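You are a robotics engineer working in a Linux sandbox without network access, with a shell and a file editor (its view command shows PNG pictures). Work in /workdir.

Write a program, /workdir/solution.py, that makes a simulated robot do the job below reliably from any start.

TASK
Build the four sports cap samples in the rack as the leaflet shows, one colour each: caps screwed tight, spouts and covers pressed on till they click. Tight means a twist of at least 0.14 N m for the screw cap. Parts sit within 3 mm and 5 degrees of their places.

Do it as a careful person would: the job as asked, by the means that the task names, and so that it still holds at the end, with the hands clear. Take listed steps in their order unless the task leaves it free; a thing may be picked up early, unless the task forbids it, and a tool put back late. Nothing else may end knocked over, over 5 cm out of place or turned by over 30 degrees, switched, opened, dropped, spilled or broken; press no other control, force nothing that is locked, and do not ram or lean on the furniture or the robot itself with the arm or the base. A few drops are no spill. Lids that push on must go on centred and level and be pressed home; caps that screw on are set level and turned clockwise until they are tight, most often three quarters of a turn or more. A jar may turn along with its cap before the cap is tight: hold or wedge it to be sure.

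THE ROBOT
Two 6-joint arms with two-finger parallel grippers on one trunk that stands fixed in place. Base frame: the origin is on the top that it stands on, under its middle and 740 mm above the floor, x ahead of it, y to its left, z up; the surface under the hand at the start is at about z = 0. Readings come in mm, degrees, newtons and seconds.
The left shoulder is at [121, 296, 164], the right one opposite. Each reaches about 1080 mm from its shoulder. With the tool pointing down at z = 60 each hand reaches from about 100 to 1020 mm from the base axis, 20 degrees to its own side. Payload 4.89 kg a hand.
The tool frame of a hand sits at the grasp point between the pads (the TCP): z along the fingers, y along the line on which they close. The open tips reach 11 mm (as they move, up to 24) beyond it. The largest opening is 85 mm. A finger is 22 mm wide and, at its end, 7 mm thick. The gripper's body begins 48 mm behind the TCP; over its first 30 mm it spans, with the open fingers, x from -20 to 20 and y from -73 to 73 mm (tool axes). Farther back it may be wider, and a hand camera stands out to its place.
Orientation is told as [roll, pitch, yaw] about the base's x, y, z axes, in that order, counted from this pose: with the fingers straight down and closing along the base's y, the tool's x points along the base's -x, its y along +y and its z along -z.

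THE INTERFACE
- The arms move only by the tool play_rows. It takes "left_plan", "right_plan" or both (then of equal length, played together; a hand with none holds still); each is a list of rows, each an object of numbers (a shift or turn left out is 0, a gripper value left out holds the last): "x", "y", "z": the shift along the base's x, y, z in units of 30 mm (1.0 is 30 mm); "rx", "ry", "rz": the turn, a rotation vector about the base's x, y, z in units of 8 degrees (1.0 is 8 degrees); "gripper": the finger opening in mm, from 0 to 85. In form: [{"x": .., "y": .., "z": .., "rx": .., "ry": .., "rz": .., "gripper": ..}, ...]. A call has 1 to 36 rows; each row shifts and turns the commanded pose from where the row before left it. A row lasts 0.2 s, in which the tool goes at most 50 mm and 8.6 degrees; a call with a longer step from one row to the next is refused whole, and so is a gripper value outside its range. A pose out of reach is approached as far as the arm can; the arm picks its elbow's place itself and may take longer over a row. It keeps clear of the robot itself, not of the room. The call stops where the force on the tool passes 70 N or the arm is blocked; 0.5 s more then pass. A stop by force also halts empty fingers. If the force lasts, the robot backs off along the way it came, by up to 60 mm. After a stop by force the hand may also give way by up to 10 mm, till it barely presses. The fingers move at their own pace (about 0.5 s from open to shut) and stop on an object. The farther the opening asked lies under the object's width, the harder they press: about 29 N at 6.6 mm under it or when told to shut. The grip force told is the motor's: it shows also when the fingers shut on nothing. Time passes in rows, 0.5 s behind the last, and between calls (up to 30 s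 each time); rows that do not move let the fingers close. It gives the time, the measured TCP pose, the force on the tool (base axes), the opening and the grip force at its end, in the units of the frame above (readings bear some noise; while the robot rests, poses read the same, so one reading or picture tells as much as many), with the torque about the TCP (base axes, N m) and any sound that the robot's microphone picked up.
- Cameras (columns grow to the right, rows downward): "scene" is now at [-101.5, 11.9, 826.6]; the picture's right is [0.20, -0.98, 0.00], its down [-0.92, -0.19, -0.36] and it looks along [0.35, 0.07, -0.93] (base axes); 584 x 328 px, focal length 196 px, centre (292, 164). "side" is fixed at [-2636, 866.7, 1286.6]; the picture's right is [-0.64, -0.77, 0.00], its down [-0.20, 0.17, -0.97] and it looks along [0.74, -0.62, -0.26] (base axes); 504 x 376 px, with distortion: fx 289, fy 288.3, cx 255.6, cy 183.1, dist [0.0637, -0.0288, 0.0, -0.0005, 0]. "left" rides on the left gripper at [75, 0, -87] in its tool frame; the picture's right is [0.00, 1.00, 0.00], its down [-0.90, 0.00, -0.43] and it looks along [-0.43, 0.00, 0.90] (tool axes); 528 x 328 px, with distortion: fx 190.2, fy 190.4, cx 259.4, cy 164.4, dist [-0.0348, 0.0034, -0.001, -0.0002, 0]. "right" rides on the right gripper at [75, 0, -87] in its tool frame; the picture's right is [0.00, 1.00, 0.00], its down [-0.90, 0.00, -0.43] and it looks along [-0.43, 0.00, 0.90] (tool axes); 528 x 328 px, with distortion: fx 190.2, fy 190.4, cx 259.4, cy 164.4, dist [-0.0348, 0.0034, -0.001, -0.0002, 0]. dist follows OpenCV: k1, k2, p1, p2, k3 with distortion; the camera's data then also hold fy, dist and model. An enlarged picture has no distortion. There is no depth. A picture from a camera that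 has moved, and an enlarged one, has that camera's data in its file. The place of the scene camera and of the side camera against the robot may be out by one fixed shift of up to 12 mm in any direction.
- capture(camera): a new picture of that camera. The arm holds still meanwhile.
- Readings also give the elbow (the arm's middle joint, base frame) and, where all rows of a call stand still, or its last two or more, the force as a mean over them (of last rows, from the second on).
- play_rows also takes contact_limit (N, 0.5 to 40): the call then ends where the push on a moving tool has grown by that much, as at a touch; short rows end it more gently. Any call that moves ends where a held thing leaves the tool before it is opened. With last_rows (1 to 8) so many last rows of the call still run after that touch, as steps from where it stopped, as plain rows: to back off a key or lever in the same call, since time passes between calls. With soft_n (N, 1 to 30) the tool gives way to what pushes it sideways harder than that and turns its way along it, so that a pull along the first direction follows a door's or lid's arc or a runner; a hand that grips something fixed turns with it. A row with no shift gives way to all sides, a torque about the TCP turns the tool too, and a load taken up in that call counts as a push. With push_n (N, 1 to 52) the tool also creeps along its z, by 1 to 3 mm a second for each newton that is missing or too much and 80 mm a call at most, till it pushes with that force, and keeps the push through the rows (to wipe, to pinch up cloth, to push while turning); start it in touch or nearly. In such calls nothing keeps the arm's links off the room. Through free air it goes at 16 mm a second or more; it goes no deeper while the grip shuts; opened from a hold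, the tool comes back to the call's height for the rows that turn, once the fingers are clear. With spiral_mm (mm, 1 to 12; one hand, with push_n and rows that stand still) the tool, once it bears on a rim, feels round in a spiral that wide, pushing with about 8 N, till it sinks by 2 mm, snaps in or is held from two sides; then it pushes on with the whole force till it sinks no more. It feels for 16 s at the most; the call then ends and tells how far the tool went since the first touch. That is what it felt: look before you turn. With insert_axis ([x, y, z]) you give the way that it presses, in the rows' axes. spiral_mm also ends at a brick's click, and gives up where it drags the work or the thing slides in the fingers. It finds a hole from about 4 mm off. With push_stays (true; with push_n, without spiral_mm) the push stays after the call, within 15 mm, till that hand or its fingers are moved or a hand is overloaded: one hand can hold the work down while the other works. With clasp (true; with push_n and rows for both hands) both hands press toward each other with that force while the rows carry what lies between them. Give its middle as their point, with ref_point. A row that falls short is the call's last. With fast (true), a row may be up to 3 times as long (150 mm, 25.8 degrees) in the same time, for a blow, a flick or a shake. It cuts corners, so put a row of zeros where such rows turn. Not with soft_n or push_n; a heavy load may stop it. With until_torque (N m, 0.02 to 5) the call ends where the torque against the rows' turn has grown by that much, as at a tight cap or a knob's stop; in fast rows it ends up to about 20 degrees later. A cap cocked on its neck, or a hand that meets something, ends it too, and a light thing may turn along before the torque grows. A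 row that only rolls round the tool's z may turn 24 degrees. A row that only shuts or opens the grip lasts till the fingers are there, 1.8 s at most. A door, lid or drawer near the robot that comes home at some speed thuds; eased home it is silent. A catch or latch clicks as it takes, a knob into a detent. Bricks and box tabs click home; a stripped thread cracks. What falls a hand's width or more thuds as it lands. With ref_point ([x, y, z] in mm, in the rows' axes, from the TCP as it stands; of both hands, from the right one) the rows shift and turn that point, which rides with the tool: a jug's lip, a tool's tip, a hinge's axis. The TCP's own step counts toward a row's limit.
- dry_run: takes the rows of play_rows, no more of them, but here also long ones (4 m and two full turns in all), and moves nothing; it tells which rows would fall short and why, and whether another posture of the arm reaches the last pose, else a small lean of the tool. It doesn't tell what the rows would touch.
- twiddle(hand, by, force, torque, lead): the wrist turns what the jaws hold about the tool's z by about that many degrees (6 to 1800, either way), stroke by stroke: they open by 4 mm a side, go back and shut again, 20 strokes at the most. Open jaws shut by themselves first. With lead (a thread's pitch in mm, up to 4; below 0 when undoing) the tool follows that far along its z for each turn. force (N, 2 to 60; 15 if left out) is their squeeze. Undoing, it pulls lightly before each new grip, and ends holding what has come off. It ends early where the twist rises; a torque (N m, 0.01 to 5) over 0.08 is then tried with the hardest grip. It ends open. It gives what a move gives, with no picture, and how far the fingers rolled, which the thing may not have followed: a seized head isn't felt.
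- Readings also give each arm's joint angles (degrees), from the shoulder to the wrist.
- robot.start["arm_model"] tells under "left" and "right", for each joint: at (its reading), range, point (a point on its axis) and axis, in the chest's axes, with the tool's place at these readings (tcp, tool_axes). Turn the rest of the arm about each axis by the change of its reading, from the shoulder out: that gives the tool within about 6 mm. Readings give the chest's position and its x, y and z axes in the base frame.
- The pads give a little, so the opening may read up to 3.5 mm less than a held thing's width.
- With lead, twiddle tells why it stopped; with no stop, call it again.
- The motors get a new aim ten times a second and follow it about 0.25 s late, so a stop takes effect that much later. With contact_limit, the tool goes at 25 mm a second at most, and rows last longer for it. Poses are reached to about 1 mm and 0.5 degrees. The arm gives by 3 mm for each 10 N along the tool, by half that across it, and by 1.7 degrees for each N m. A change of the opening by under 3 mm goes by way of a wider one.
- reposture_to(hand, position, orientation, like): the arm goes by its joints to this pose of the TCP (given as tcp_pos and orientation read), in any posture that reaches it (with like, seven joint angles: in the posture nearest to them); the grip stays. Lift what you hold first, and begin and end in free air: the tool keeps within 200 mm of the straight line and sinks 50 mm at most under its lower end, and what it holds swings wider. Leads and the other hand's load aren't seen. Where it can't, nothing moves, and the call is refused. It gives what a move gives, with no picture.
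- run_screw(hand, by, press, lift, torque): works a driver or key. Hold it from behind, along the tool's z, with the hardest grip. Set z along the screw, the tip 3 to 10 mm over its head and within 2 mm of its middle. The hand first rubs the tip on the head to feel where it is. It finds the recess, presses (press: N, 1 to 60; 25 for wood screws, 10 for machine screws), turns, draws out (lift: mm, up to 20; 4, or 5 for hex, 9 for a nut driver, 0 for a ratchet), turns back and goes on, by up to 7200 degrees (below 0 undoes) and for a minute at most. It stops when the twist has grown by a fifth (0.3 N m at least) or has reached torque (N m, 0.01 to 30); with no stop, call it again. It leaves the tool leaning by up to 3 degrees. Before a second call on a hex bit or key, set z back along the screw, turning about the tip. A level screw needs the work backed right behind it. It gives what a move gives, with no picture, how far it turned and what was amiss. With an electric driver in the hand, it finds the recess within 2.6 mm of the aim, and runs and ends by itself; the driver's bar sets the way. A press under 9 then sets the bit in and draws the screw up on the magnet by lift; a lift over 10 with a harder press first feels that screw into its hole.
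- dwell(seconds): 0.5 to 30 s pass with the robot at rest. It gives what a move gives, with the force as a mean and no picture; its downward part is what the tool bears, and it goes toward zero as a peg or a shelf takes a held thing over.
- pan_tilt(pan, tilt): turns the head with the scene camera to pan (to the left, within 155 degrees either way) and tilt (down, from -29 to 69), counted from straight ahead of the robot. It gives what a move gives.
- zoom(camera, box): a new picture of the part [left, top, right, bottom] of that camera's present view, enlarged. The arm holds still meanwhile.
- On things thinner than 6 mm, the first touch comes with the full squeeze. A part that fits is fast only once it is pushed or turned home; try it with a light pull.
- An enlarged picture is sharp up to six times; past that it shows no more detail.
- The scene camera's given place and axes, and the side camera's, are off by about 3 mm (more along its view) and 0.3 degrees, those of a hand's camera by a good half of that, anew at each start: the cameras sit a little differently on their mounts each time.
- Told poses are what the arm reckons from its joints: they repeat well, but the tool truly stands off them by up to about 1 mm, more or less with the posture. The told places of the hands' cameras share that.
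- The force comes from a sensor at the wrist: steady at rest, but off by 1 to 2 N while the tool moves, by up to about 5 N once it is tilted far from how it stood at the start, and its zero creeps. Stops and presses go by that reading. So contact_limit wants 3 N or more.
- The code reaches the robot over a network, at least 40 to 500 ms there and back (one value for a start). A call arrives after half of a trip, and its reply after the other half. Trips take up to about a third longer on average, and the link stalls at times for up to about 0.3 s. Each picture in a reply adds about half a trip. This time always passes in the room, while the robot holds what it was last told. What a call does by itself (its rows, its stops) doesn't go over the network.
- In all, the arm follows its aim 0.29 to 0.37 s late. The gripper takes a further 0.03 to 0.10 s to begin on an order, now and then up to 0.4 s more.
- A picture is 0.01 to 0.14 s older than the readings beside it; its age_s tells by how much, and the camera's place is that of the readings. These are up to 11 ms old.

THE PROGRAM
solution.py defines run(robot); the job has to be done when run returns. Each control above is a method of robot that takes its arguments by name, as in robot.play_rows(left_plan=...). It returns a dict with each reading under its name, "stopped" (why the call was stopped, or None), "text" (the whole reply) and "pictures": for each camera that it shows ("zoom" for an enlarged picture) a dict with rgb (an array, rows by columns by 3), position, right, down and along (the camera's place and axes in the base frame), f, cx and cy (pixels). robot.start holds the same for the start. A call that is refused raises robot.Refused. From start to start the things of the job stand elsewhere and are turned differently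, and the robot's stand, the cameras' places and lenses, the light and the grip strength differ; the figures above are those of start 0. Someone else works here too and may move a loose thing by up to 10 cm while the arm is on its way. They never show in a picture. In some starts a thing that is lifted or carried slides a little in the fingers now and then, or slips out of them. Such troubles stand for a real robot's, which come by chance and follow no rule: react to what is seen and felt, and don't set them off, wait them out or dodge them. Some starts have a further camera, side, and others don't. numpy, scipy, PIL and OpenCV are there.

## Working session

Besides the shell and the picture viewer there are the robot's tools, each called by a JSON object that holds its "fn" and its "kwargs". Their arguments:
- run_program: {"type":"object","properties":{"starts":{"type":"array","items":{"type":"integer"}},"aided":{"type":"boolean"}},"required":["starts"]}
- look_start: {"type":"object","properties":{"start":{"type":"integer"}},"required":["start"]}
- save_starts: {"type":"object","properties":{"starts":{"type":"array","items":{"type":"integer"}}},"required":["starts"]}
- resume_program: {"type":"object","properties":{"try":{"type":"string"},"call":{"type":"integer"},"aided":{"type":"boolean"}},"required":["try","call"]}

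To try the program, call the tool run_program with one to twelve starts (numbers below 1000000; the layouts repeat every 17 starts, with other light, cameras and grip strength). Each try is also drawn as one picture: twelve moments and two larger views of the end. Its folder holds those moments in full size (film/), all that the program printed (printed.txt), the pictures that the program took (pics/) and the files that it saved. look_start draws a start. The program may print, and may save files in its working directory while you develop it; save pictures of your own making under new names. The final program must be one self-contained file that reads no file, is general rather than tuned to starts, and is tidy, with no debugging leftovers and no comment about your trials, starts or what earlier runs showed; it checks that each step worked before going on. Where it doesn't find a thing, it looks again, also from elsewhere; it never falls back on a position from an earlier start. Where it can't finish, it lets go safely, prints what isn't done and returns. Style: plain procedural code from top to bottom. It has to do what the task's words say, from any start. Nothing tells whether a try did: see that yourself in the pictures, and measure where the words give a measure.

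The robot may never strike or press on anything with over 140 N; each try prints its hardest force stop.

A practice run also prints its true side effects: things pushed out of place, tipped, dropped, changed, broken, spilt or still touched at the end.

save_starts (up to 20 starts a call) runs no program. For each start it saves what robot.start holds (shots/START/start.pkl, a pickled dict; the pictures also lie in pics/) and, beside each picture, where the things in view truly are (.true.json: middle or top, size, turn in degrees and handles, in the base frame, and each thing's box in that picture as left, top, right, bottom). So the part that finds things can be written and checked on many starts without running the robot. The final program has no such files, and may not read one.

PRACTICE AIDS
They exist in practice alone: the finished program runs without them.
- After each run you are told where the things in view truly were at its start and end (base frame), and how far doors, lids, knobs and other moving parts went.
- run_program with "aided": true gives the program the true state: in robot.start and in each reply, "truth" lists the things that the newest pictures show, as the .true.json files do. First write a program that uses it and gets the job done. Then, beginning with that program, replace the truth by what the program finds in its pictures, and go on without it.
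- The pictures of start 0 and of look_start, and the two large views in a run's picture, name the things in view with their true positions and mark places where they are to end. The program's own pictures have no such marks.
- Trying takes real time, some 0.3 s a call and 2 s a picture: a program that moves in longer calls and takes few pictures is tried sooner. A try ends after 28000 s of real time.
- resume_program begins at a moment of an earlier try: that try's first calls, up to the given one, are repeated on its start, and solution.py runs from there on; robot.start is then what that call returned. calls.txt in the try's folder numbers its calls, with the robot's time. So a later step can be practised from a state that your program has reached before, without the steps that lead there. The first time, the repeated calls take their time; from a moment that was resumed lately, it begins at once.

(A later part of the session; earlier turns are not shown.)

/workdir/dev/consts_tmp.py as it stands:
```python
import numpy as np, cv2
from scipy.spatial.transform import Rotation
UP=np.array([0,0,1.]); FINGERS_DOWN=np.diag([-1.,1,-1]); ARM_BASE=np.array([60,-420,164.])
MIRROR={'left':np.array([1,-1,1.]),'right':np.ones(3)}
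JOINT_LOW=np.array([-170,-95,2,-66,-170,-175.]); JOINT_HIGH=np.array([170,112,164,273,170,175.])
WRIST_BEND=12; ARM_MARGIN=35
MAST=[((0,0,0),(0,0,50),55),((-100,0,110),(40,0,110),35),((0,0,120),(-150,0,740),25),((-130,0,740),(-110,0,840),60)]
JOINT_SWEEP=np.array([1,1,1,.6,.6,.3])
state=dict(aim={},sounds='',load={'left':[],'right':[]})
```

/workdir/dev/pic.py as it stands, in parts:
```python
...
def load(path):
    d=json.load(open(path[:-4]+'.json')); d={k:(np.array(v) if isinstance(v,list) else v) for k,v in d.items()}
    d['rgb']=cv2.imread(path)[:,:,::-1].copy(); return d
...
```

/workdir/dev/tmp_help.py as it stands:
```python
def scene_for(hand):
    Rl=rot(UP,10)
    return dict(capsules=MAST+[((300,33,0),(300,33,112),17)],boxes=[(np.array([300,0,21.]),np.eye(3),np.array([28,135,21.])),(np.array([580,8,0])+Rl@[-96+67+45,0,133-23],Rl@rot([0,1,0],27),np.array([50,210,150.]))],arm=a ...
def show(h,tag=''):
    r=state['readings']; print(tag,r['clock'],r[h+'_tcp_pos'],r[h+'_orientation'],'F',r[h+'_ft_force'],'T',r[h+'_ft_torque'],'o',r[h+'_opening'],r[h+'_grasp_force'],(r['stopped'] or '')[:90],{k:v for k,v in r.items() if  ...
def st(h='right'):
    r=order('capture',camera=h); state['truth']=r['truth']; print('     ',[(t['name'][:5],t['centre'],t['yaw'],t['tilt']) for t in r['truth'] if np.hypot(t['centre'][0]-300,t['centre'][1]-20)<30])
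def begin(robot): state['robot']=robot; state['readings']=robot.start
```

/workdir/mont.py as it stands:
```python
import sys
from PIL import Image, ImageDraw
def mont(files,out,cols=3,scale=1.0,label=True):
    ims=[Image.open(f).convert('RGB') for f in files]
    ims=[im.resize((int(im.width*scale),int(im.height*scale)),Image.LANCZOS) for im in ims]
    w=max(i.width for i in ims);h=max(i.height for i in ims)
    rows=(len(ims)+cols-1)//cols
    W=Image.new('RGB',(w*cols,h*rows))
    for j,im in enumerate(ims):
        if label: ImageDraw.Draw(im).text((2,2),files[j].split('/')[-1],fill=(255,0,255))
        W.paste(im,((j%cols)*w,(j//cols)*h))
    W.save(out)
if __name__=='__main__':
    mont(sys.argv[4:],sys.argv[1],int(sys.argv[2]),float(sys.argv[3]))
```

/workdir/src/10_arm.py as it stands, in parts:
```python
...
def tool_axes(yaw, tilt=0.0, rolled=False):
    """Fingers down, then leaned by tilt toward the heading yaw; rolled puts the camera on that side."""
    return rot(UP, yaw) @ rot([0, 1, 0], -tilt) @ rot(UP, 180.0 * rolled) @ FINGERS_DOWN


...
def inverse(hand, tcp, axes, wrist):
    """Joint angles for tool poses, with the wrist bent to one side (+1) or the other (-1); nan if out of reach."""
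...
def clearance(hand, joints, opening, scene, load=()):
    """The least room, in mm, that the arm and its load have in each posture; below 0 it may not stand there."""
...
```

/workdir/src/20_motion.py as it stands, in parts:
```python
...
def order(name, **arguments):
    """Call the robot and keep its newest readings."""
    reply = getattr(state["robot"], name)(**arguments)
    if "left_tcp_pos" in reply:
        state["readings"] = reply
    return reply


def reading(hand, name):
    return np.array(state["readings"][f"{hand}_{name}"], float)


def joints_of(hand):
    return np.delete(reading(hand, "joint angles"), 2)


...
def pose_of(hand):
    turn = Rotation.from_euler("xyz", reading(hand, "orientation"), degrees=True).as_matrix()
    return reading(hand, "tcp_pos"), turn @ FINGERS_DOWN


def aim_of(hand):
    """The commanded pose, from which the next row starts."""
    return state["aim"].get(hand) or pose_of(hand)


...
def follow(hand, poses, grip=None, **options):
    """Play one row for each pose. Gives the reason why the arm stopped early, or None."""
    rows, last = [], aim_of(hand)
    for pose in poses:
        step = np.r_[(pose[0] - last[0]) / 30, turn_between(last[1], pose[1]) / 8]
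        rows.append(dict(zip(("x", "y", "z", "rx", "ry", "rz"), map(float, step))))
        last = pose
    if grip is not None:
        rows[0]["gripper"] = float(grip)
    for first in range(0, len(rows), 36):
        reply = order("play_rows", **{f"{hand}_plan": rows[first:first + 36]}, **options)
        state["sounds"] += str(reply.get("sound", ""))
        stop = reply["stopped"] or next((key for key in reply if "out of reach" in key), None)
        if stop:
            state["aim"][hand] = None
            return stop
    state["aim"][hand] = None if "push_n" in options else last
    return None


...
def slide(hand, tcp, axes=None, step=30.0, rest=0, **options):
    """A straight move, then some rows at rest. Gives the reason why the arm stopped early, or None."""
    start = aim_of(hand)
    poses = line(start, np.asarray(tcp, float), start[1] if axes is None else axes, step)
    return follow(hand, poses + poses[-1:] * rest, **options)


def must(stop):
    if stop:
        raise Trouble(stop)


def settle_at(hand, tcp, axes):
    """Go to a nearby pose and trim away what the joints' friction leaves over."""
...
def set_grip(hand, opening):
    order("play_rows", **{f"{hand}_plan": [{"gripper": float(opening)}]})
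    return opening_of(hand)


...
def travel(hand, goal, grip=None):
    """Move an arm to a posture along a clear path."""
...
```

View /workdir/pics/m.png

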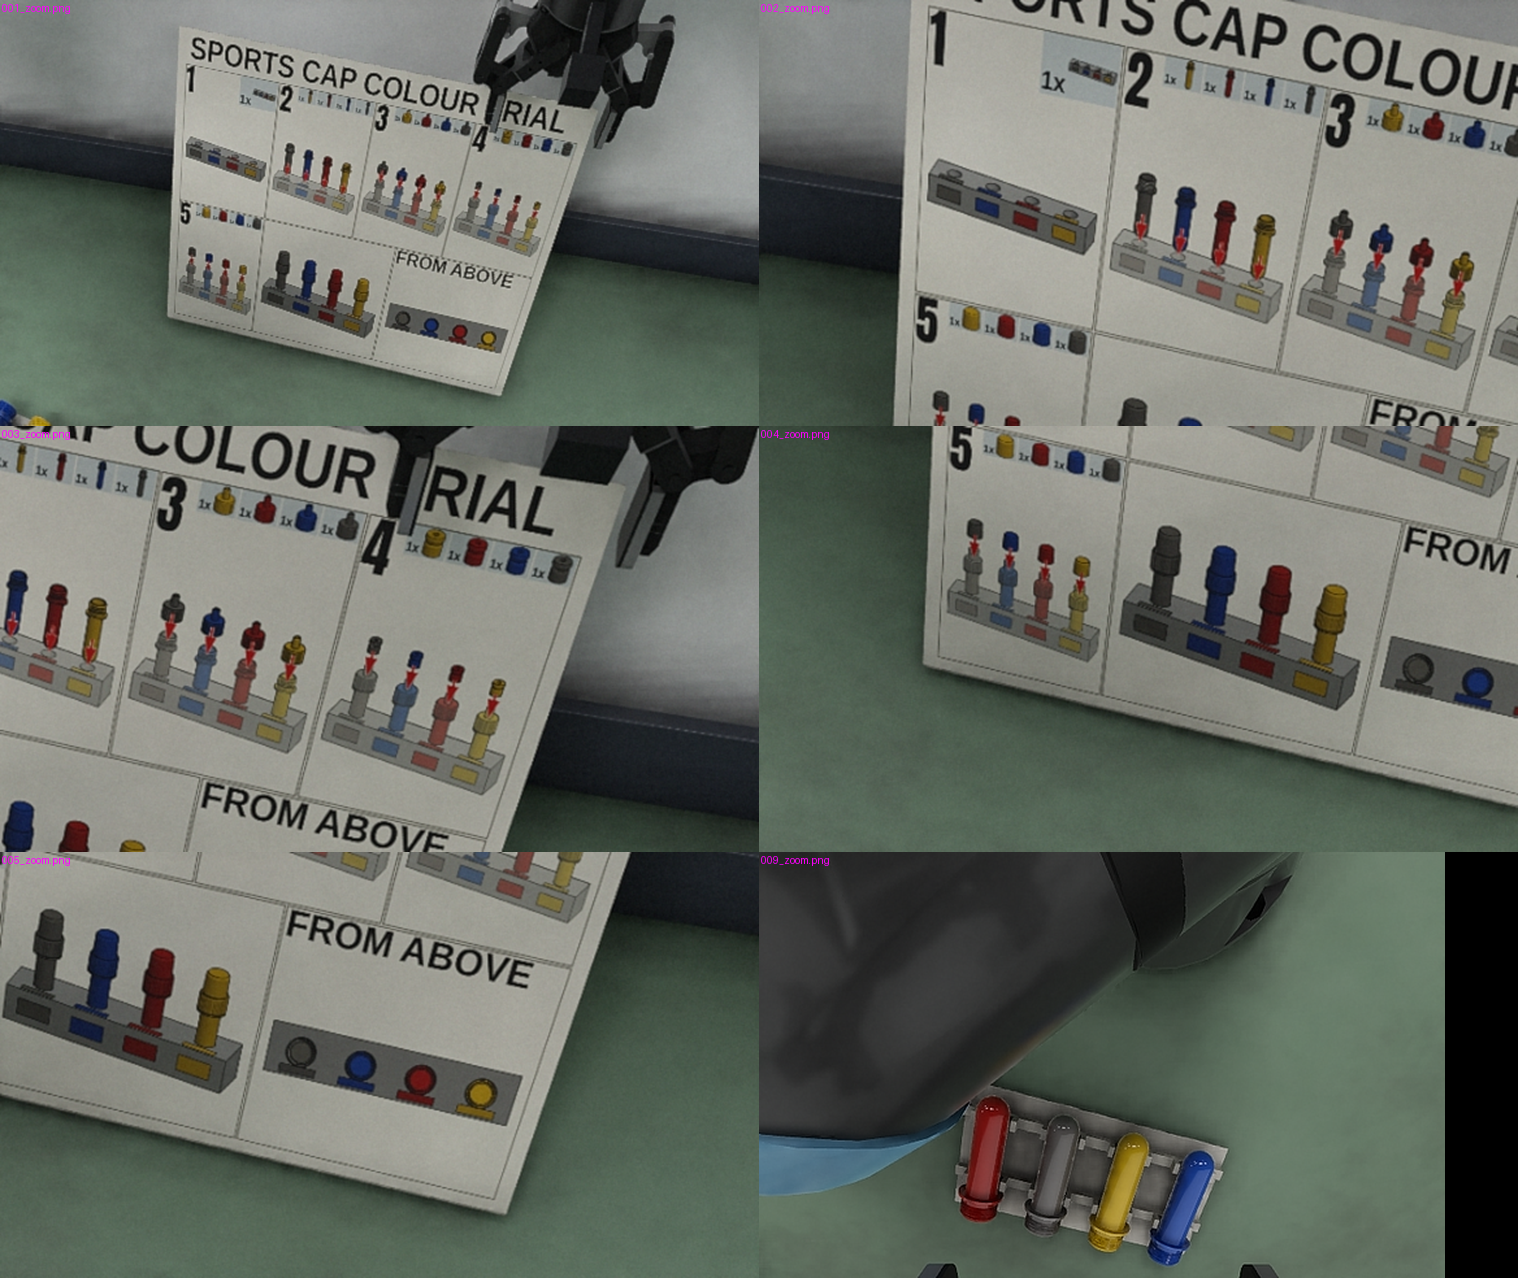

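```bash
cd /workdir && cat > dev/e11.py <<'EOF'
def best_pose(h,P,yaws,opening):
    sc=scene_for(h); best=None
    for w in (1,-1):
        A=np.array([tool_axes(y) for y in yaws])
        q=inverse(h,P+[0,0,120],A,w); rm=np.minimum(clearance(h,q,opening,sc),clearance(h,inverse(h,P+[0,0,40],A,w),opening,sc))
        sc_=np.minimum(rm,20)-np.nan_to_num(np.abs(q-joints_of(h)).max(1),nan=999)/40
        i=np.argmax(sc_)
        if best is None or sc_[i]>best[0]: best=(sc_[i],q[i],A[i],rm[i])
    print(best); return best[1],best[2]
def tru(name,P,h):
    r=order('capture',camera=h); ts=[t for t in r['truth'] if t['name']==name]
    t=min(ts,key=lambda t:np.hypot(t['centre'][0]-P[0],t['centre'][1]-P[1])); print(t); return np.array([*t['centre'][:2],0.])
def zoom_at(h,P,mag):
    p,R=pose_of(h); CAM=np.array([75,0,-87.]); CR=np.array([[0,1,0],[-0.903,0,-0.43],[-0.43,0,0.903]])
    c=CR@(R.T@(np.asarray(P)-p)-CAM); u=259.4+190.2*c[0]/c[2]; v=164.4+190.4*c[1]/c[2]
    w,hh=264/mag,164/mag
    return order('zoom',camera=h,box=[float(np.clip(u,w,528-w)-w),float(np.clip(v,hh,328-hh)-hh),float(np.clip(u,w,528-w)+w),float(np.clip(v,hh,328-hh)+hh)])['pictures']['zoom']
EOF
cat > dev/e12.py <<'EOF'
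def run(robot):
    begin(robot)
    set_grip('right',50); set_grip('left',40)
    p,R=pose_of('right'); must(slide('right',p+[0,0,120]))
    p,R=pose_of('left'); must(slide('left',p-60*R[:,2])); must(slide('left',p-60*R[:,2]+[0,0,120]))
    travel('right',np.array([-50,-10,100,90,90,0.]))
    h='left'
    C=np.array([106,-230,0.])
    q,A=best_pose(h,C,np.arange(0,360,15.),40); travel(h,q,40)
    for k in range(3):
        C=tru('spout',C,h); must(slide(h,C+[0,0,70],A,rest=2)); zoom_at(h,C+[0,0,9],4)
        print(slide(h,C+[0,0,26],A,contact_limit=8)); o=set_grip(h,0); show(h,'grip')
        if o>5: break
        must(slide(h,C+[0,0,120],A,grip=40))
    must(slide(h,C+[0,0,170],A,rest=2)); p,R=pose_of(h); zoom_at(h,p+R[:,2]*15,3); tru('spout',C,h)
    H=np.array([300.5,35,0.])
    q,A=best_pose(h,H+[0,0,70],np.arange(0,360,15.),20); travel(h,q)
    H=tru('screw cap',H,h); zoom_at(h,H+[0,0,118],4)
    settle_at(h,H+[0,0,152],A); show(h,'hover'); zoom_at(h,H+[0,0,118],3); tru('spout',H,h)
EOF
cat dev/consts_tmp.py src/10_arm.py src/20_motion.py dev/tmp_help.py dev/e11.py dev/e12.py > solution.py
```

```text
(no output)
```

{"fn": "resume_program", "kwargs": {"try": "018_start4", "call": 138, "aided": true}}

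```text
start 4: the program crashed; ended at 211 s after 9 calls; force stops 0; side effects: none; picture: runs/019_start4/film.png
truly, at the start (base frame, mm): sample rack middle [300.0, 0.0, 21.0], turned -90.0 degrees; preform middle [334.0, 301.0, 24.0], turned -86.0 degrees; preform middle [326.0, 402.0, 24.0], turned -86.0 degrees; preform middle [338.0, 251.0, 24.0], turned -86.0 degrees; preform middle [330.0, 352.0, 24.0], turned -86.0 degrees; screw cap middle [273.0, -390.0, 17.0], turned 83.0 degrees; spout middle [287.0, -441.0, 9.0], turned 75.0 degrees; dust cover middle [392.0, -36.0, 12.0], turned 179.0 degrees; screw cap middle [162.0, -112.0, 17.0], turned 166.0 degrees; spout middle [106.0, -230.0, 9.0], turned -82.0 degrees; screw cap middle [295.0, -269.0, 17.0], turned -122.0 degrees; dust cover middle [220.0, 59.0, 12.0], turned 144.0 degrees; screw cap middle [217.0, -201.0, 17.0], turned 47.0 degrees; spout middle [288.0, -202.0, 9.0], turned 6.0 degrees; dust cover middle [350.0, -326.0, 12.0], turned 66.0 degrees; leaflet middle [580.0, 8.0, 133.0], turned -80.0 degrees
truly, at the end (base frame, mm): sample rack middle [301.0, 1.0, 21.0], turned -90.0 degrees; preform middle [333.0, 302.0, 23.0], turned -86.0 degrees; preform middle [301.0, 35.0, 55.0], turned -9.0 degrees; preform middle [337.0, 252.0, 23.0], turned -86.0 degrees; preform middle [330.0, 353.0, 23.0], turned -86.0 degrees; dust cover middle [392.0, -36.0, 12.0], turned 179.0 degrees; screw cap middle [301.0, 35.0, 102.0], turned 177.0 degrees; dust cover middle [220.0, 59.0, 12.0], turned 144.0 degrees
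(np.float64(-57.491053161621096), array([  74.08503106,   26.62637185,   91.02573827,  117.65211012,
         90.        , -120.91496894]), array([[ 0.96592583, -0.25881905,  0.        ],
       [-0.25881905, -0.96592583,  0.        ],
       [ 0.        ,  0.        , -1.        ]]), np.float64(-52.306053161621094))
Traceback (most recent call last):
  File "solution.py", line 419, in run
    q,A=best_pose(h,C,np.arange(0,360,15.),40); travel(h,q,40)
                                                ~~~~~~^^^^^^^^
  File "solution.py", line 383, in travel
    must(follow(hand, poses + poses[-1:], grip))
    ~~~~^^^^^^^^^^^^^^^^^^^^^^^^^^^^^^^^^^^^^^^^
  File "solution.py", line 272, in must
    raise Trouble(stop)
<run_path>.Trouble: left hand out of reach, approached as far as the arm can
```

```bash
cd /workdir && cat > dev/layouts.py <<'EOF'
import json,glob,numpy as np
def layout(s):
    T=[]
    for f in glob.glob(f'/workdir/shots/{s}/pics/*.true.json'):
        for t in json.load(open(f))['things']:
            if not any(u['name']==t['name'] and np.allclose(u['centre'],t['centre'],atol=3) for u in T): T.append(t)
    return T
EOF
cat > dev/reach.py <<'EOF'
import sys; sys.path.insert(0,'/workdir/dev')
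exec(open('/workdir/dev/consts_tmp.py').read()); exec(open('/workdir/src/10_arm.py').read())
from layouts import layout
sc=dict(capsules=MAST,boxes=[],arm=[])
yaws=np.arange(0,360,15.)
def room(h,P,tilt):
    best=-99
    A=np.array([tool_axes(y,tilt,r) for y in yaws for r in ((0,1) if tilt else (0,))])
    for w in (1,-1):
        rm=np.minimum(clearance(h,inverse(h,P+[0,0,40],A,w),45,sc),clearance(h,inverse(h,P+[0,0,110],A,w),45,sc))
        best=max(best,rm.max())
    return best
for s in range(17):
    T=layout(s); n=0; out=[]
    for t in T:
        if t['name'] in('screw cap','spout','dust cover'):
            n+=1; P=np.array([*t['centre'][:2],0.])
            r,l=room('right',P,0),room('left',P,0)
            if r<5: out.append(f"{t['name'][:5]}({P[0]:.0f},{P[1]:.0f}) R{r:.0f} L{l:.0f} R15:{room('right',P,15):.0f} R30:{room('right',P,30):.0f}")
    rk=[t for t in T if t['name']=='sample rack']
    print(s,n,[(t['centre'][:2],t['yaw']) for t in rk],out)
EOF
python3 dev/reach.py
```

```text
0 10 [([118.0, 186.0], -13.0)] ['screw(222,-347) R-29 L18 R15:17 R30:17']
1 7 [([195.0, 134.0], -17.0)] []
2 11 [([255.0, 128.0], 100.0)] []
3 9 [([359.0, 180.0], -111.0)] ['screw(40,85) R-14 L8 R15:17 R30:17', 'screw(186,-305) R-40 L18 R15:17 R30:17']
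4 10 [([300.0, 0.0], -90.0)] ['spout(106,-230) R-3 L18 R15:17 R30:17']
5 11 [([287.0, 176.0], 84.0)] []
6 8 [([413.0, 169.0], 88.0)] ['screw(171,-345) R-99 L18 R15:-36 R30:-1']
7 7 [([243.0, 203.0], 7.0)] []
8 9 [([371.0, 213.0], -37.0)] []
9 10 [([310.0, 13.0], -90.0)] ['dust (233,-402) R-34 L18 R15:17 R30:17']
10 9 [([285.0, 13.0], 86.0)] []
11 10 [([263.0, 267.0], 3.0)] ['spout(191,-324) R-53 L18 R15:17 R30:17']
12 11 [([140.0, 130.0], 170.0)] ['spout(209,-303) R-13 L18 R15:17 R30:17']
13 7 [([238.0, 121.0], -180.0)] []
14 11 [([227.0, 65.0], -91.0)] ['screw(42,-233) R-14 L18 R15:17 R30:17']
15 7 [([352.0, 39.0], -83.0)] []
16 9 [([352.0, 42.0], -180.0)] []
```

View /workdir/runs/019_start4/film.png

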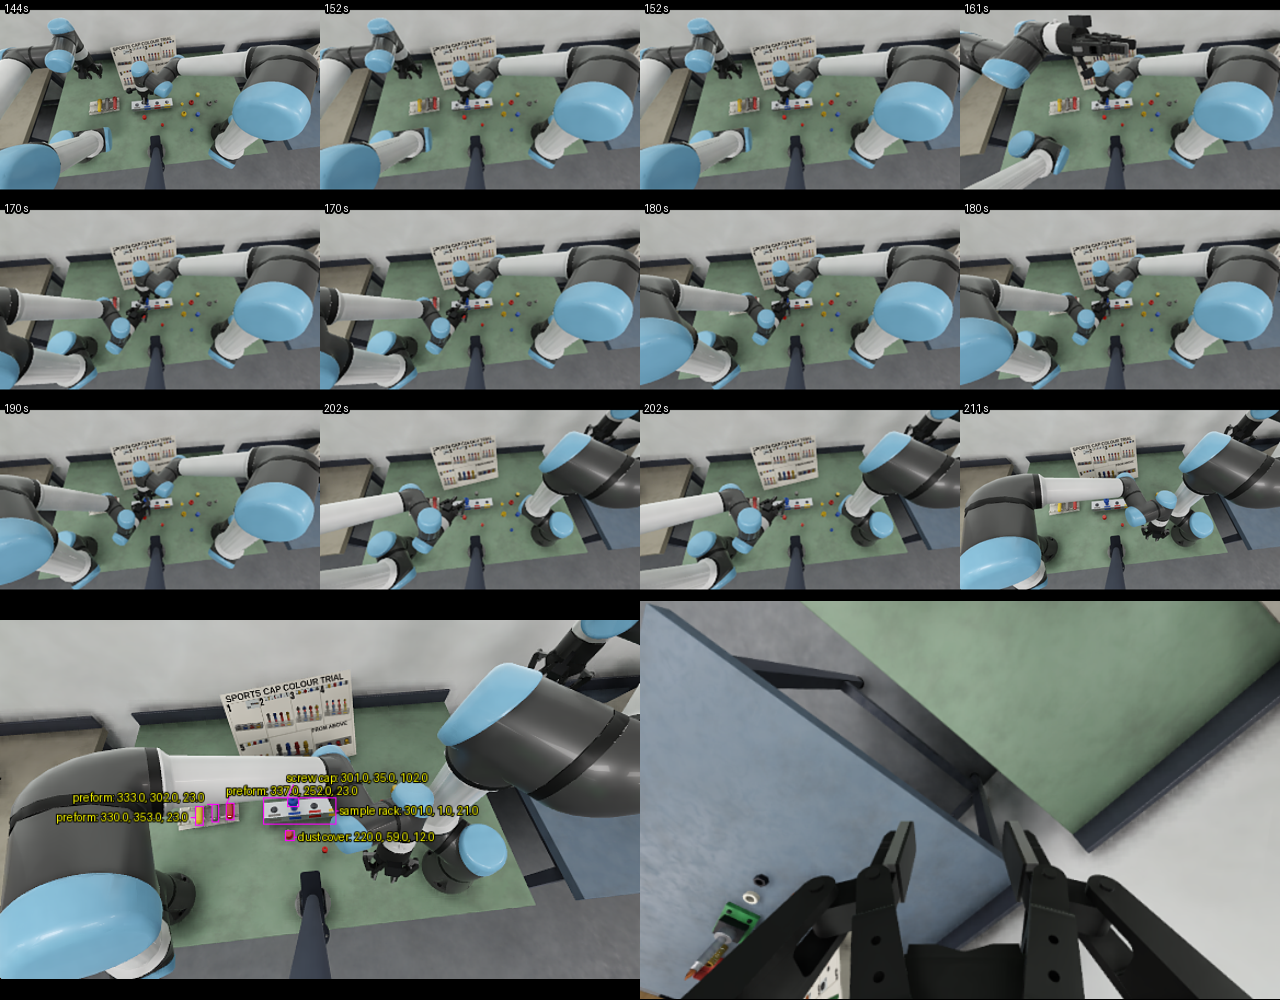

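```bash
cd /workdir && sed -i "s/np.array(\[-50,-10,100,90,90,0.\])/np.array([-120,-15,68,53,90,0.])/" dev/e12.py && cat dev/consts_tmp.py src/10_arm.py src/20_motion.py dev/tmp_help.py dev/e11.py dev/e12.py > solution.py
```

```text
(no output)
```

{"fn": "resume_program", "kwargs": {"try": "018_start4", "call": 138, "aided": true}}

```text
start 4: the program ran to its end; ended at 232 s after 26 calls; force stops 0; side effects: sc blue spout is still touched; picture: runs/020_start4/film.png
truly, at the start (base frame, mm): sample rack middle [300.0, 0.0, 21.0], turned -90.0 degrees; preform middle [334.0, 301.0, 24.0], turned -86.0 degrees; preform middle [326.0, 402.0, 24.0], turned -86.0 degrees; preform middle [338.0, 251.0, 24.0], turned -86.0 degrees; preform middle [330.0, 352.0, 24.0], turned -86.0 degrees; screw cap middle [273.0, -390.0, 17.0], turned 83.0 degrees; spout middle [287.0, -441.0, 9.0], turned 75.0 degrees; dust cover middle [392.0, -36.0, 12.0], turned 179.0 degrees; screw cap middle [162.0, -112.0, 17.0], turned 166.0 degrees; spout middle [106.0, -230.0, 9.0], turned -82.0 degrees; screw cap middle [295.0, -269.0, 17.0], turned -122.0 degrees; dust cover middle [220.0, 59.0, 12.0], turned 144.0 degrees; screw cap middle [217.0, -201.0, 17.0], turned 47.0 degrees; spout middle [288.0, -202.0, 9.0], turned 6.0 degrees; dust cover middle [350.0, -326.0, 12.0], turned 66.0 degrees; leaflet middle [580.0, 8.0, 133.0], turned -80.0 degrees
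truly, at the end (base frame, mm): sample rack middle [301.0, 1.0, 21.0], turned -90.0 degrees; preform middle [333.0, 302.0, 23.0], turned -86.0 degrees; preform middle [301.0, 35.0, 55.0], turned -9.0 degrees; preform middle [337.0, 252.0, 23.0], turned -86.0 degrees; preform middle [330.0, 353.0, 23.0], turned -86.0 degrees; screw cap middle [273.0, -390.0, 17.0], turned 83.0 degrees; spout middle [287.0, -441.0, 9.0], turned 75.0 degrees; dust cover middle [392.0, -36.0, 12.0], turned 179.0 degrees; screw cap middle [301.0, 35.0, 102.0], turned 177.0 degrees; spout middle [300.0, 35.0, 133.0], turned -37.0 degrees; dust cover middle [204.0, -292.0, 12.0], turned 116.0 degrees; screw cap middle [295.0, -269.0, 17.0], turned -122.0 degrees; spout middle [157.0, -52.0, 9.0], turned 97.0 degrees; dust cover middle [220.0, 59.0, 12.0], turned 144.0 degrees; screw cap middle [217.0, -201.0, 17.0], turned 47.0 degrees; dust cover middle [350.0, -326.0, 12.0], turned 66.0 degrees
(np.float64(11.84401349462664), array([ 74.08503106,  26.62637185,  91.02573827, 117.65211012,
        90.        , -75.91496894]), array([[ 0.8660254,  0.5      ,  0.       ],
       [ 0.5      , -0.8660254,  0.       ],
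       [ 0.       ,  0.       , -1.       ]]), np.float64(17.03151349462664))
{'name': 'spout', 'centre': [106.0, -230.0, 9.0], 'size': [19.0, 19.0, 18.0], 'yaw': -82.0, 'tilt': 0, 'foot_top_z': [0.0, 18.0]}
None
grip 221.8 [106.3, -229.8, 26.9] [-0.2, -0.2, -150.3] F [-0.2, -0.1, 0.5] T [0.04, -0.04, 0.01] o 18.4 25.7  
{'name': 'spout', 'centre': [106.0, -229.0, 153.0], 'size': [19.0, 19.0, 18.0], 'yaw': -82.0, 'tilt': 0, 'foot_top_z': [144.0, 162.0]}
(np.float64(-8.095679137924835), array([ 40.83903321,  -3.48207055, 116.96705009, 113.48497954,
        90.        , -64.16096679]), array([[ 0.25881905,  0.96592583,  0.        ],
       [ 0.96592583, -0.25881905,  0.        ],
       [ 0.        ,  0.        , -1.        ]]), np.float64(-7.266654968261719))
{'name': 'screw cap', 'centre': [301.0, 35.0, 102.0], 'size': [34.0, 34.0, 34.0], 'yaw': 177.0, 'tilt': 0, 'foot_top_z': [85.0, 119.0]}
hover 232.2 [300.3, 34.5, 151.3] [0.0, 0.3, -104.9] F [-0.7, -0.2, 0.1] T [0.02, -0.13, 0.0] o 18.4 26.2  
{'name': 'spout', 'centre': [300.0, 35.0, 133.0], 'size': [19.0, 19.0, 18.0], 'yaw': -37.0, 'tilt': 1, 'foot_top_z': [124.0, 143.0]}
```

```bash
cd /workdir && ls runs/020_start4/pics; tail -3 runs/020_start4/calls.txt; python3 mont.py pics/m.png 2 1.3 runs/020_start4/pics/*_zoom.png
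```

```text
175_right.json
175_right.png
188_left.json
188_left.png
190_zoom.json
190_zoom.png
194_zoom.json
194_zoom.png
195_left.json
195_left.png
197_left.json
197_left.png
198_zoom.json
198_zoom.png
203_zoom.json
203_zoom.png
204_left.json
204_left.png
162 232.2 s play_rows
163 232.2 s zoom
164 232.4 s capture
```

View /workdir/pics/m.png

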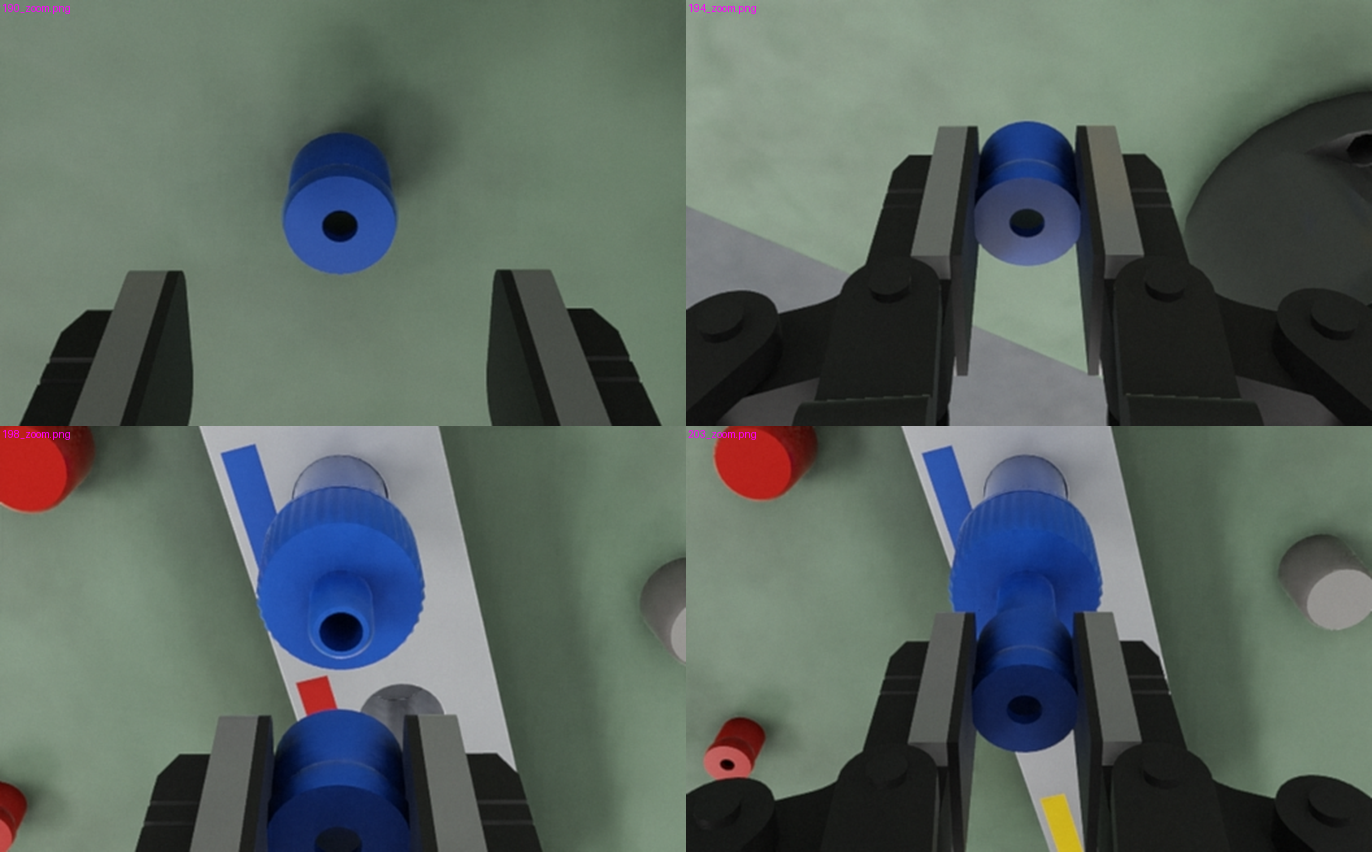

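```bash
cd /workdir && cat > dev/e13.py <<'EOF'
def run(robot):
    begin(robot); h='left'
    p,A=pose_of(h); H=np.array([300.6,34.9,0])
    print(slide(h,H+[0,0,128],A,step=3,contact_limit=5)); show(h,'touch'); st(h)
    for k in range(16):
        p,_=aim_of(h); slide(h,p-[0,0,1.5],rest=1); show(h,'down'); 
        r=order('capture',camera=h); print('    ',[(t['centre'],t['foot_top_z'],t['tilt']) for t in r['truth'] if t['name']=='spout' and t['centre'][2]>50])
        if reading(h,'ft_force')[2]>45: break
    print(state['readings']['text'])
    zoom_at(h,H+[0,0,118],3)
EOF
cat dev/consts_tmp.py src/10_arm.py src/20_motion.py dev/tmp_help.py dev/e11.py dev/e13.py > solution.py
```

```text
(no output)
```

{"fn": "resume_program", "kwargs": {"try": "020_start4", "call": 164, "aided": true}}

```text
start 4: the program ran to its end; ended at 254 s after 33 calls; force stops 0; side effects: sc blue cap is still touched; sc blue spout is still touched; picture: runs/021_start4/film.png
truly, at the start (base frame, mm): sample rack middle [300.0, 0.0, 21.0], turned -90.0 degrees; preform middle [334.0, 301.0, 24.0], turned -86.0 degrees; preform middle [326.0, 402.0, 24.0], turned -86.0 degrees; preform middle [338.0, 251.0, 24.0], turned -86.0 degrees; preform middle [330.0, 352.0, 24.0], turned -86.0 degrees; screw cap middle [273.0, -390.0, 17.0], turned 83.0 degrees; spout middle [287.0, -441.0, 9.0], turned 75.0 degrees; dust cover middle [392.0, -36.0, 12.0], turned 179.0 degrees; screw cap middle [162.0, -112.0, 17.0], turned 166.0 degrees; spout middle [106.0, -230.0, 9.0], turned -82.0 degrees; screw cap middle [295.0, -269.0, 17.0], turned -122.0 degrees; dust cover middle [220.0, 59.0, 12.0], turned 144.0 degrees; screw cap middle [217.0, -201.0, 17.0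], turned 47.0 degrees; spout middle [288.0, -202.0, 9.0], turned 6.0 degrees; dust cover middle [350.0, -326.0, 12.0], turned 66.0 degrees; leaflet middle [580.0, 8.0, 133.0], turned -80.0 degrees
truly, at the end (base frame, mm): sample rack middle [301.0, 1.0, 21.0], turned -90.0 degrees; preform middle [333.0, 302.0, 23.0], turned -86.0 degrees; preform middle [301.0, 34.0, 54.0], turned -7.0 degrees; preform middle [337.0, 252.0, 23.0], turned -86.0 degrees; preform middle [330.0, 353.0, 23.0], turned -86.0 degrees; screw cap middle [273.0, -390.0, 17.0], turned 83.0 degrees; spout middle [287.0, -441.0, 9.0], turned 75.0 degrees; dust cover middle [392.0, -36.0, 12.0], turned 179.0 degrees; screw cap middle [302.0, 33.0, 101.0], turned 180.0 degrees; spout middle [302.0, 33.0, 112.0], turned -34.0 degrees; dust cover middle [204.0, -292.0, 12.0], turned 116.0 degrees; screw cap middle [295.0, -269.0, 17.0], turned -122.0 degrees; spout middle [157.0, -52.0, 9.0], turned 97.0 degrees; dust cover middle [220.0, 59.0, 12.0], turned 144.0 degrees; screw cap middle [217.0, -201.0, 17.0], turned 47.0 degrees; dust cover middle [350.0, -326.0, 12.0], turned 66.0 degrees
2.0], 0)]
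down 241.3 [301.9, 33.6, 130.6] [0.2, 0.2, -104.9] F [-1.2, 0.1, 17.7] T [0.05, -0.05, 0.0] o 18.4 25.4  
     [([301.0, 33.0, 113.0], [104.0, 122.0], 0)]
down 242.5 [302.0, 33.7, 130.5] [0.2, 0.1, -104.9] F [-1.5, 0.0, 20.0] T [0.02, -0.04, 0.0] o 18.4 25.8  
     [([302.0, 33.0, 113.0], [104.0, 122.0], 0)]
down 243.7 [302.0, 33.5, 129.7] [0.2, 0.1, -104.9] F [-1.9, -0.1, 22.9] T [0.0, 0.02, -0.01] o 18.4 25.6  
     [([302.0, 33.0, 113.0], [104.0, 122.0], 1)]
down 244.9 [301.6, 33.2, 129.2] [0.3, 0.1, -104.9] F [-0.9, -0.3, 26.2] T [0.04, 0.03, -0.02] o 18.4 25.8  
     [([301.0, 33.0, 113.0], [103.0, 122.0], 1)]
down 246.1 [302.2, 32.9, 128.1] [0.2, 0.1, -105.0] F [-2.5, 0.1, 27.7] T [0.05, 0.02, -0.01] o 18.4 25.8  
     [([302.0, 33.0, 113.0], [103.0, 122.0], 1)]
down 247.3 [302.0, 33.6, 128.1] [0.3, 0.0, -104.9] F [-1.7, -0.3, 29.2] T [0.01, 0.01, 0.0] o 18.4 25.5  
     [([302.0, 33.0, 113.0], [103.0, 122.0], 1)]
down 248.6 [302.3, 33.1, 128.0] [0.2, 0.1, -104.9] F [-2.7, 0.3, 32.2] T [0.08, 0.1, 0.0] o 18.4 25.9  
     [([302.0, 33.0, 113.0], [103.0, 122.0], 1)]
down 249.8 [302.2, 33.4, 127.8] [0.2, 0.0, -104.9] F [-2.3, 0.1, 36.6] T [0.06, 0.15, 0.0] o 18.4 25.8  
     [([302.0, 33.0, 113.0], [103.0, 122.0], 1)]
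down 251.1 [302.1, 33.0, 127.5] [0.3, 0.1, -104.9] F [-2.4, 0.9, 39.9] T [0.17, 0.16, 0.0] o 18.4 25.5  
     [([302.0, 33.0, 113.0], [103.0, 122.0], 1)]
down 252.3 [302.2, 33.2, 127.4] [0.3, 0.0, -104.9] F [-2.7, 0.9, 42.1] T [0.12, 0.15, 0.0] o 18.4 25.5  
     [([302.0, 33.0, 112.0], [103.0, 122.0], 1)]
down 253.5 [302.3, 33.3, 127.3] [0.3, 0.0, -104.9] F [-3.4, 1.5, 47.3] T [0.1, 0.19, -0.01] o 18.4 25.8  
     [([302.0, 33.0, 112.0], [103.0, 122.0], 1)]
clock: 253.5
left_tcp_pos: [302.3, 33.3, 127.3]
left_orientation: [0.3, 0.0, -104.9]
left_ft_force: [-3.4, 1.5, 47.3]
left_ft_torque: [0.1, 0.19, -0.01]
left_opening: 18.4
left_grasp_force: 25.8
left_joint angles: [40.9, 1.5, 0.0, 122.6, 124.4, 90.1, -64.0]
left_elbow: [63.9, 407.7, 589.0]
right_tcp_pos: [24.6, -749.5, 568.0]
right_orientation: [0.1, 0.2, -120.4]
right_ft_force: [-0.6, -0.2, 0.2]
right_ft_torque: [0.03, -0.11, 0.01]
right_opening: 49.7
right_grasp_force: 0.0
right_joint angles: [-120.0, -14.9, 0.0, 67.9, 52.8, 90.0, 0.4]
right_elbow: [121.1, -329.1, 575.0]
left joints allow a turn about the tool's z of: [110.0, -240.0]
chest position: [0.0, -0.1, 164.0]
chest axes: [[1.0, 0.0, 0.0005], [0.0, 1.0, 0.0001], [-0.0005, -0.0001, 1.0]]
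head pan, tilt: [-5.9, 62.3]
```

```bash
cd /workdir && head -16 runs/021_start4/printed.txt | cut -c1-260; tail -3 runs/021_start4/calls.txt; grep -rl -i "sound\|click" runs/*/printed.txt
```

```text
stopped in row 8 (left hand): the force on the tool changed by as much as was asked; the commanded pose now lies on the row's line, as far along as the tool got
touch 235.0 [300.8, 34.2, 131.0] [0.0, 0.3, -104.9] F [-0.7, -0.2, 0.6] T [0.0, -0.1, -0.01] o 18.4 25.9 stopped in row 8 (left hand): the force on the tool changed by as much as was asked; the c {'heard': 'snap'}
      [('sampl', [301.0, 1.0, 21.0], -90.0, 0), ('prefo', [301.0, 34.0, 55.0], -9.0, 0), ('screw', [300.0, 34.0, 102.0], 177.0, 0), ('spout', [300.0, 34.0, 113.0], -37.0, 1)]
down 236.2 [300.8, 35.1, 130.9] [0.0, 0.1, -104.9] F [-0.9, -1.0, 2.4] T [-0.03, -0.07, -0.01] o 18.4 25.7  
     [([300.0, 35.0, 113.0], [104.0, 122.0], 0)]
down 237.4 [301.1, 34.7, 130.8] [0.0, 0.2, -104.9] F [-1.4, -0.1, 7.9] T [-0.05, -0.05, 0.0] o 18.4 25.5  
     [([301.0, 34.0, 113.0], [104.0, 122.0], 0)]
down 238.8 [300.6, 34.5, 130.8] [0.1, 0.2, -104.9] F [-0.8, 0.0, 10.1] T [0.0, -0.07, 0.0] o 18.4 25.4  
     [([300.0, 34.0, 113.0], [104.0, 122.0], 0)]
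down 240.0 [301.7, 34.2, 130.6] [0.1, 0.1, -104.9] F [-1.6, -0.4, 14.7] T [0.01, -0.07, 0.01] o 18.4 25.7  
     [([301.0, 34.0, 113.0], [104.0, 122.0], 0)]
down 241.3 [301.9, 33.6, 130.6] [0.2, 0.2, -104.9] F [-1.2, 0.1, 17.7] T [0.05, -0.05, 0.0] o 18.4 25.4  
     [([301.0, 33.0, 113.0], [104.0, 122.0], 0)]
down 242.5 [302.0, 33.7, 130.5] [0.2, 0.1, -104.9] F [-1.5, 0.0, 20.0] T [0.02, -0.04, 0.0] o 18.4 25.8  
     [([302.0, 33.0, 113.0], [104.0, 122.0], 0)]
down 243.7 [302.0, 33.5, 129.7] [0.2, 0.1, -104.9] F [-1.9, -0.1, 22.9] T [0.0, 0.02, -0.01] o 18.4 25.6  
195 253.5 s play_rows
196 253.6 s capture
197 253.7 s zoom
```

```bash
cd /workdir && sed -i 's/reply.get("sound", "")/reply.get("heard", "")/' src/20_motion.py && cat > dev/e14.py <<'EOF'
def run(robot):
    begin(robot); h='left'
    p,A=pose_of(h); H=np.array([300.6,34.9,0])
    slide(h,H+[0,0,131],rest=1); show(h,'relax'); set_grip(h,30); slide(h,H+[0,0,200],rest=2); st(h); zoom_at(h,H+[0,0,118],4)
    C=np.array([204,-292,0.])
    q,A=best_pose(h,C,np.arange(0,360,15.),48); travel(h,q,48)
    for k in range(3):
        C=tru('dust cover',C,h); must(slide(h,C+[0,0,75],A,rest=2)); zoom_at(h,C+[0,0,9],4)
        print(slide(h,C+[0,0,29],A,contact_limit=8)); o=set_grip(h,0); show(h,'grip')
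        if o>5: break
        must(slide(h,C+[0,0,120],A,grip=48))
    must(slide(h,C+[0,0,170],A,rest=2)); p,R=pose_of(h); zoom_at(h,p+R[:,2]*15,3); tru('dust cover',C,h)
    q,A=best_pose(h,H+[0,0,70],np.arange(0,360,15.),30); travel(h,q)
    H=tru('spout',H,h); zoom_at(h,H+[0,0,118],4)
    settle_at(h,H+[0,0,156],A); show(h,'hover'); zoom_at(h,H+[0,0,118],3); tru('dust cover',H,h)
    slide(h,H+[0,0,141],step=3,rest=1); show(h)
    for k in range(20):
        p,_=aim_of(h); slide(h,p-[0,0,1.],rest=1); show(h,'down'); 
        r=order('capture',camera=h); print('    ',[(t['centre'],t['foot_top_z'],t['tilt']) for t in r['truth'] if t['name']=='dust cover' and t['centre'][2]>50])
        if reading(h,'ft_force')[2]>25: break
    p,_=pose_of(h); slide(h,p,rest=1); set_grip(h,45); slide(h,H+[0,0,200],rest=2); st(h); zoom_at(h,H+[0,0,118],3)
EOF
cat dev/consts_tmp.py src/10_arm.py src/20_motion.py dev/tmp_help.py dev/e11.py dev/e14.py > solution.py
```

```text
(no output)
```

{"fn": "resume_program", "kwargs": {"try": "021_start4", "call": 173, "aided": true}}

```text
start 4: the program ran to its end; ended at 296 s after 66 calls; force stops 0; side effects: none; picture: runs/022_start4/film.png
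truly, at the start (base frame, mm): sample rack middle [300.0, 0.0, 21.0], turned -90.0 degrees; preform middle [334.0, 301.0, 24.0], turned -86.0 degrees; preform middle [326.0, 402.0, 24.0], turned -86.0 degrees; preform middle [338.0, 251.0, 24.0], turned -86.0 degrees; preform middle [330.0, 352.0, 24.0], turned -86.0 degrees; screw cap middle [273.0, -390.0, 17.0], turned 83.0 degrees; spout middle [287.0, -441.0, 9.0], turned 75.0 degrees; dust cover middle [392.0, -36.0, 12.0], turned 179.0 degrees; screw cap middle [162.0, -112.0, 17.0], turned 166.0 degrees; spout middle [106.0, -230.0, 9.0], turned -82.0 degrees; screw cap middle [295.0, -269.0, 17.0], turned -122.0 degrees; dust cover middle [220.0, 59.0, 12.0], turned 144.0 degrees; screw cap middle [217.0, -201.0, 17.0], turned 47.0 degrees; spout middle [288.0, -202.0, 9.0], turned 6.0 degrees; dust cover middle [350.0, -326.0, 12.0], turned 66.0 degrees; leaflet middle [580.0, 8.0, 133.0], turned -80.0 degrees
truly, at the end (base frame, mm): sample rack middle [301.0, 1.0, 21.0], turned -90.0 degrees; preform middle [333.0, 302.0, 23.0], turned -86.0 degrees; preform middle [301.0, 34.0, 55.0], turned -9.0 degrees; preform middle [337.0, 252.0, 23.0], turned -86.0 degrees; preform middle [330.0, 353.0, 23.0], turned -86.0 degrees; screw cap middle [273.0, -390.0, 17.0], turned 83.0 degrees; spout middle [287.0, -441.0, 9.0], turned 75.0 degrees; dust cover middle [392.0, -36.0, 12.0], turned 179.0 degrees; screw cap middle [301.0, 34.0, 102.0], turned 177.0 degrees; dust cover middle [301.0, 34.0, 116.0], turned 177.0 degrees; screw cap middle [295.0, -269.0, 17.0], turned -122.0 degrees; spout middle [157.0, -52.0, 9.0], turned 97.0 degrees; dust cover middle [220.0, 59.0, 12.0], turned 144.0 degrees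; screw cap middle [217.0, -201.0, 17.0], turned 47.0 degrees; spout middle [288.0, -202.0, 9.0], turned 6.0 degrees; dust cover middle [350.0, -326.0, 12.0], turned 66.0 degrees
25.6  
     [([300.0, 36.0, 118.0], [106.0, 130.0], 0)]
down 274.5 [300.4, 35.3, 129.1] [0.1, 0.2, -104.9] F [-0.2, 0.1, 0.7] T [-0.04, -0.03, -0.01] o 26.9 25.6  
     [([300.0, 36.0, 117.0], [105.0, 129.0], 0)]
down 275.9 [300.5, 35.2, 128.7] [0.1, 0.2, -104.9] F [-0.2, -0.2, 2.1] T [0.01, -0.03, -0.01] o 26.9 25.6  
     [([300.0, 36.0, 117.0], [105.0, 129.0], 0)]
down 277.3 [300.4, 35.1, 128.0] [0.2, -0.2, -104.9] F [-0.3, -2.4, 3.6] T [-0.13, -0.01, -0.01] o 26.9 25.6  {'heard': 'snap'}
     [([300.0, 36.0, 116.0], [104.0, 128.0], 0)]
down 278.5 [300.5, 35.0, 127.9] [0.2, -0.2, -104.9] F [-0.5, -0.8, 5.7] T [-0.09, -0.01, -0.01] o 26.9 25.5  
     [([301.0, 36.0, 116.0], [104.0, 128.0], 0)]
down 279.8 [300.5, 34.9, 127.9] [0.2, -0.2, -104.9] F [-0.6, -1.0, 5.5] T [-0.1, -0.03, 0.0] o 26.9 25.4  
     [([301.0, 36.0, 116.0], [104.0, 128.0], 0)]
down 281.0 [300.4, 34.8, 127.8] [0.3, -0.3, -104.9] F [-1.0, -1.2, 11.1] T [-0.1, 0.01, -0.02] o 26.9 25.3  
     [([301.0, 36.0, 116.0], [104.0, 128.0], 0)]
down 282.2 [300.5, 34.8, 127.8] [0.2, -0.3, -104.9] F [-1.3, -1.6, 10.5] T [-0.06, -0.03, -0.01] o 26.9 25.6  
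     [([301.0, 36.0, 116.0], [104.0, 128.0], 0)]
down 283.4 [300.3, 35.0, 127.7] [0.4, -0.4, -104.9] F [-0.9, -1.6, 13.1] T [-0.1, -0.09, -0.01] o 26.9 25.7  
     [([300.0, 36.0, 116.0], [104.0, 128.0], 1)]
down 284.6 [300.7, 34.9, 127.7] [0.2, -0.4, -104.9] F [-2.0, -1.1, 15.2] T [-0.13, 0.01, -0.01] o 26.9 25.3  
     [([301.0, 36.0, 116.0], [104.0, 128.0], 1)]
down 285.8 [300.5, 35.0, 127.7] [0.3, -0.4, -104.9] F [-1.8, -1.1, 17.8] T [-0.05, -0.05, 0.0] o 26.9 25.3  
     [([301.0, 36.0, 116.0], [103.0, 128.0], 1)]
down 287.1 [300.5, 34.9, 127.6] [0.4, -0.3, -104.9] F [-1.4, -0.7, 20.3] T [-0.05, 0.01, 0.01] o 26.9 25.1  
     [([301.0, 36.0, 116.0], [103.0, 128.0], 1)]
down 288.3 [300.5, 34.8, 127.6] [0.4, -0.3, -104.9] F [-1.7, -0.5, 22.8] T [-0.05, 0.01, 0.0] o 26.9 25.0  
     [([301.0, 36.0, 116.0], [103.0, 128.0], 1)]
down 289.5 [301.0, 34.5, 127.7] [0.4, -0.3, -104.9] F [-1.8, -0.3, 24.9] T [0.0, 0.03, 0.0] o 26.9 25.5  
     [([301.0, 35.0, 116.0], [103.0, 128.0], 1)]
down 290.7 [301.4, 34.2, 127.6] [0.4, -0.3, -104.9] F [-2.1, 0.0, 27.6] T [0.01, 0.01, -0.01] o 26.9 26.4  
     [([301.0, 35.0, 116.0], [103.0, 128.0], 0)]
      [('sampl', [301.0, 1.0, 21.0], -90.0, 0), ('prefo', [301.0, 34.0, 55.0], -9.0, 0), ('screw', [301.0, 34.0, 102.0], 177.0, 0), ('spout', [301.0, 34.0, 113.0], -37.0, 0), ('dust ', [301.0, 34.0, 116.0], 177.0, 0)]
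```

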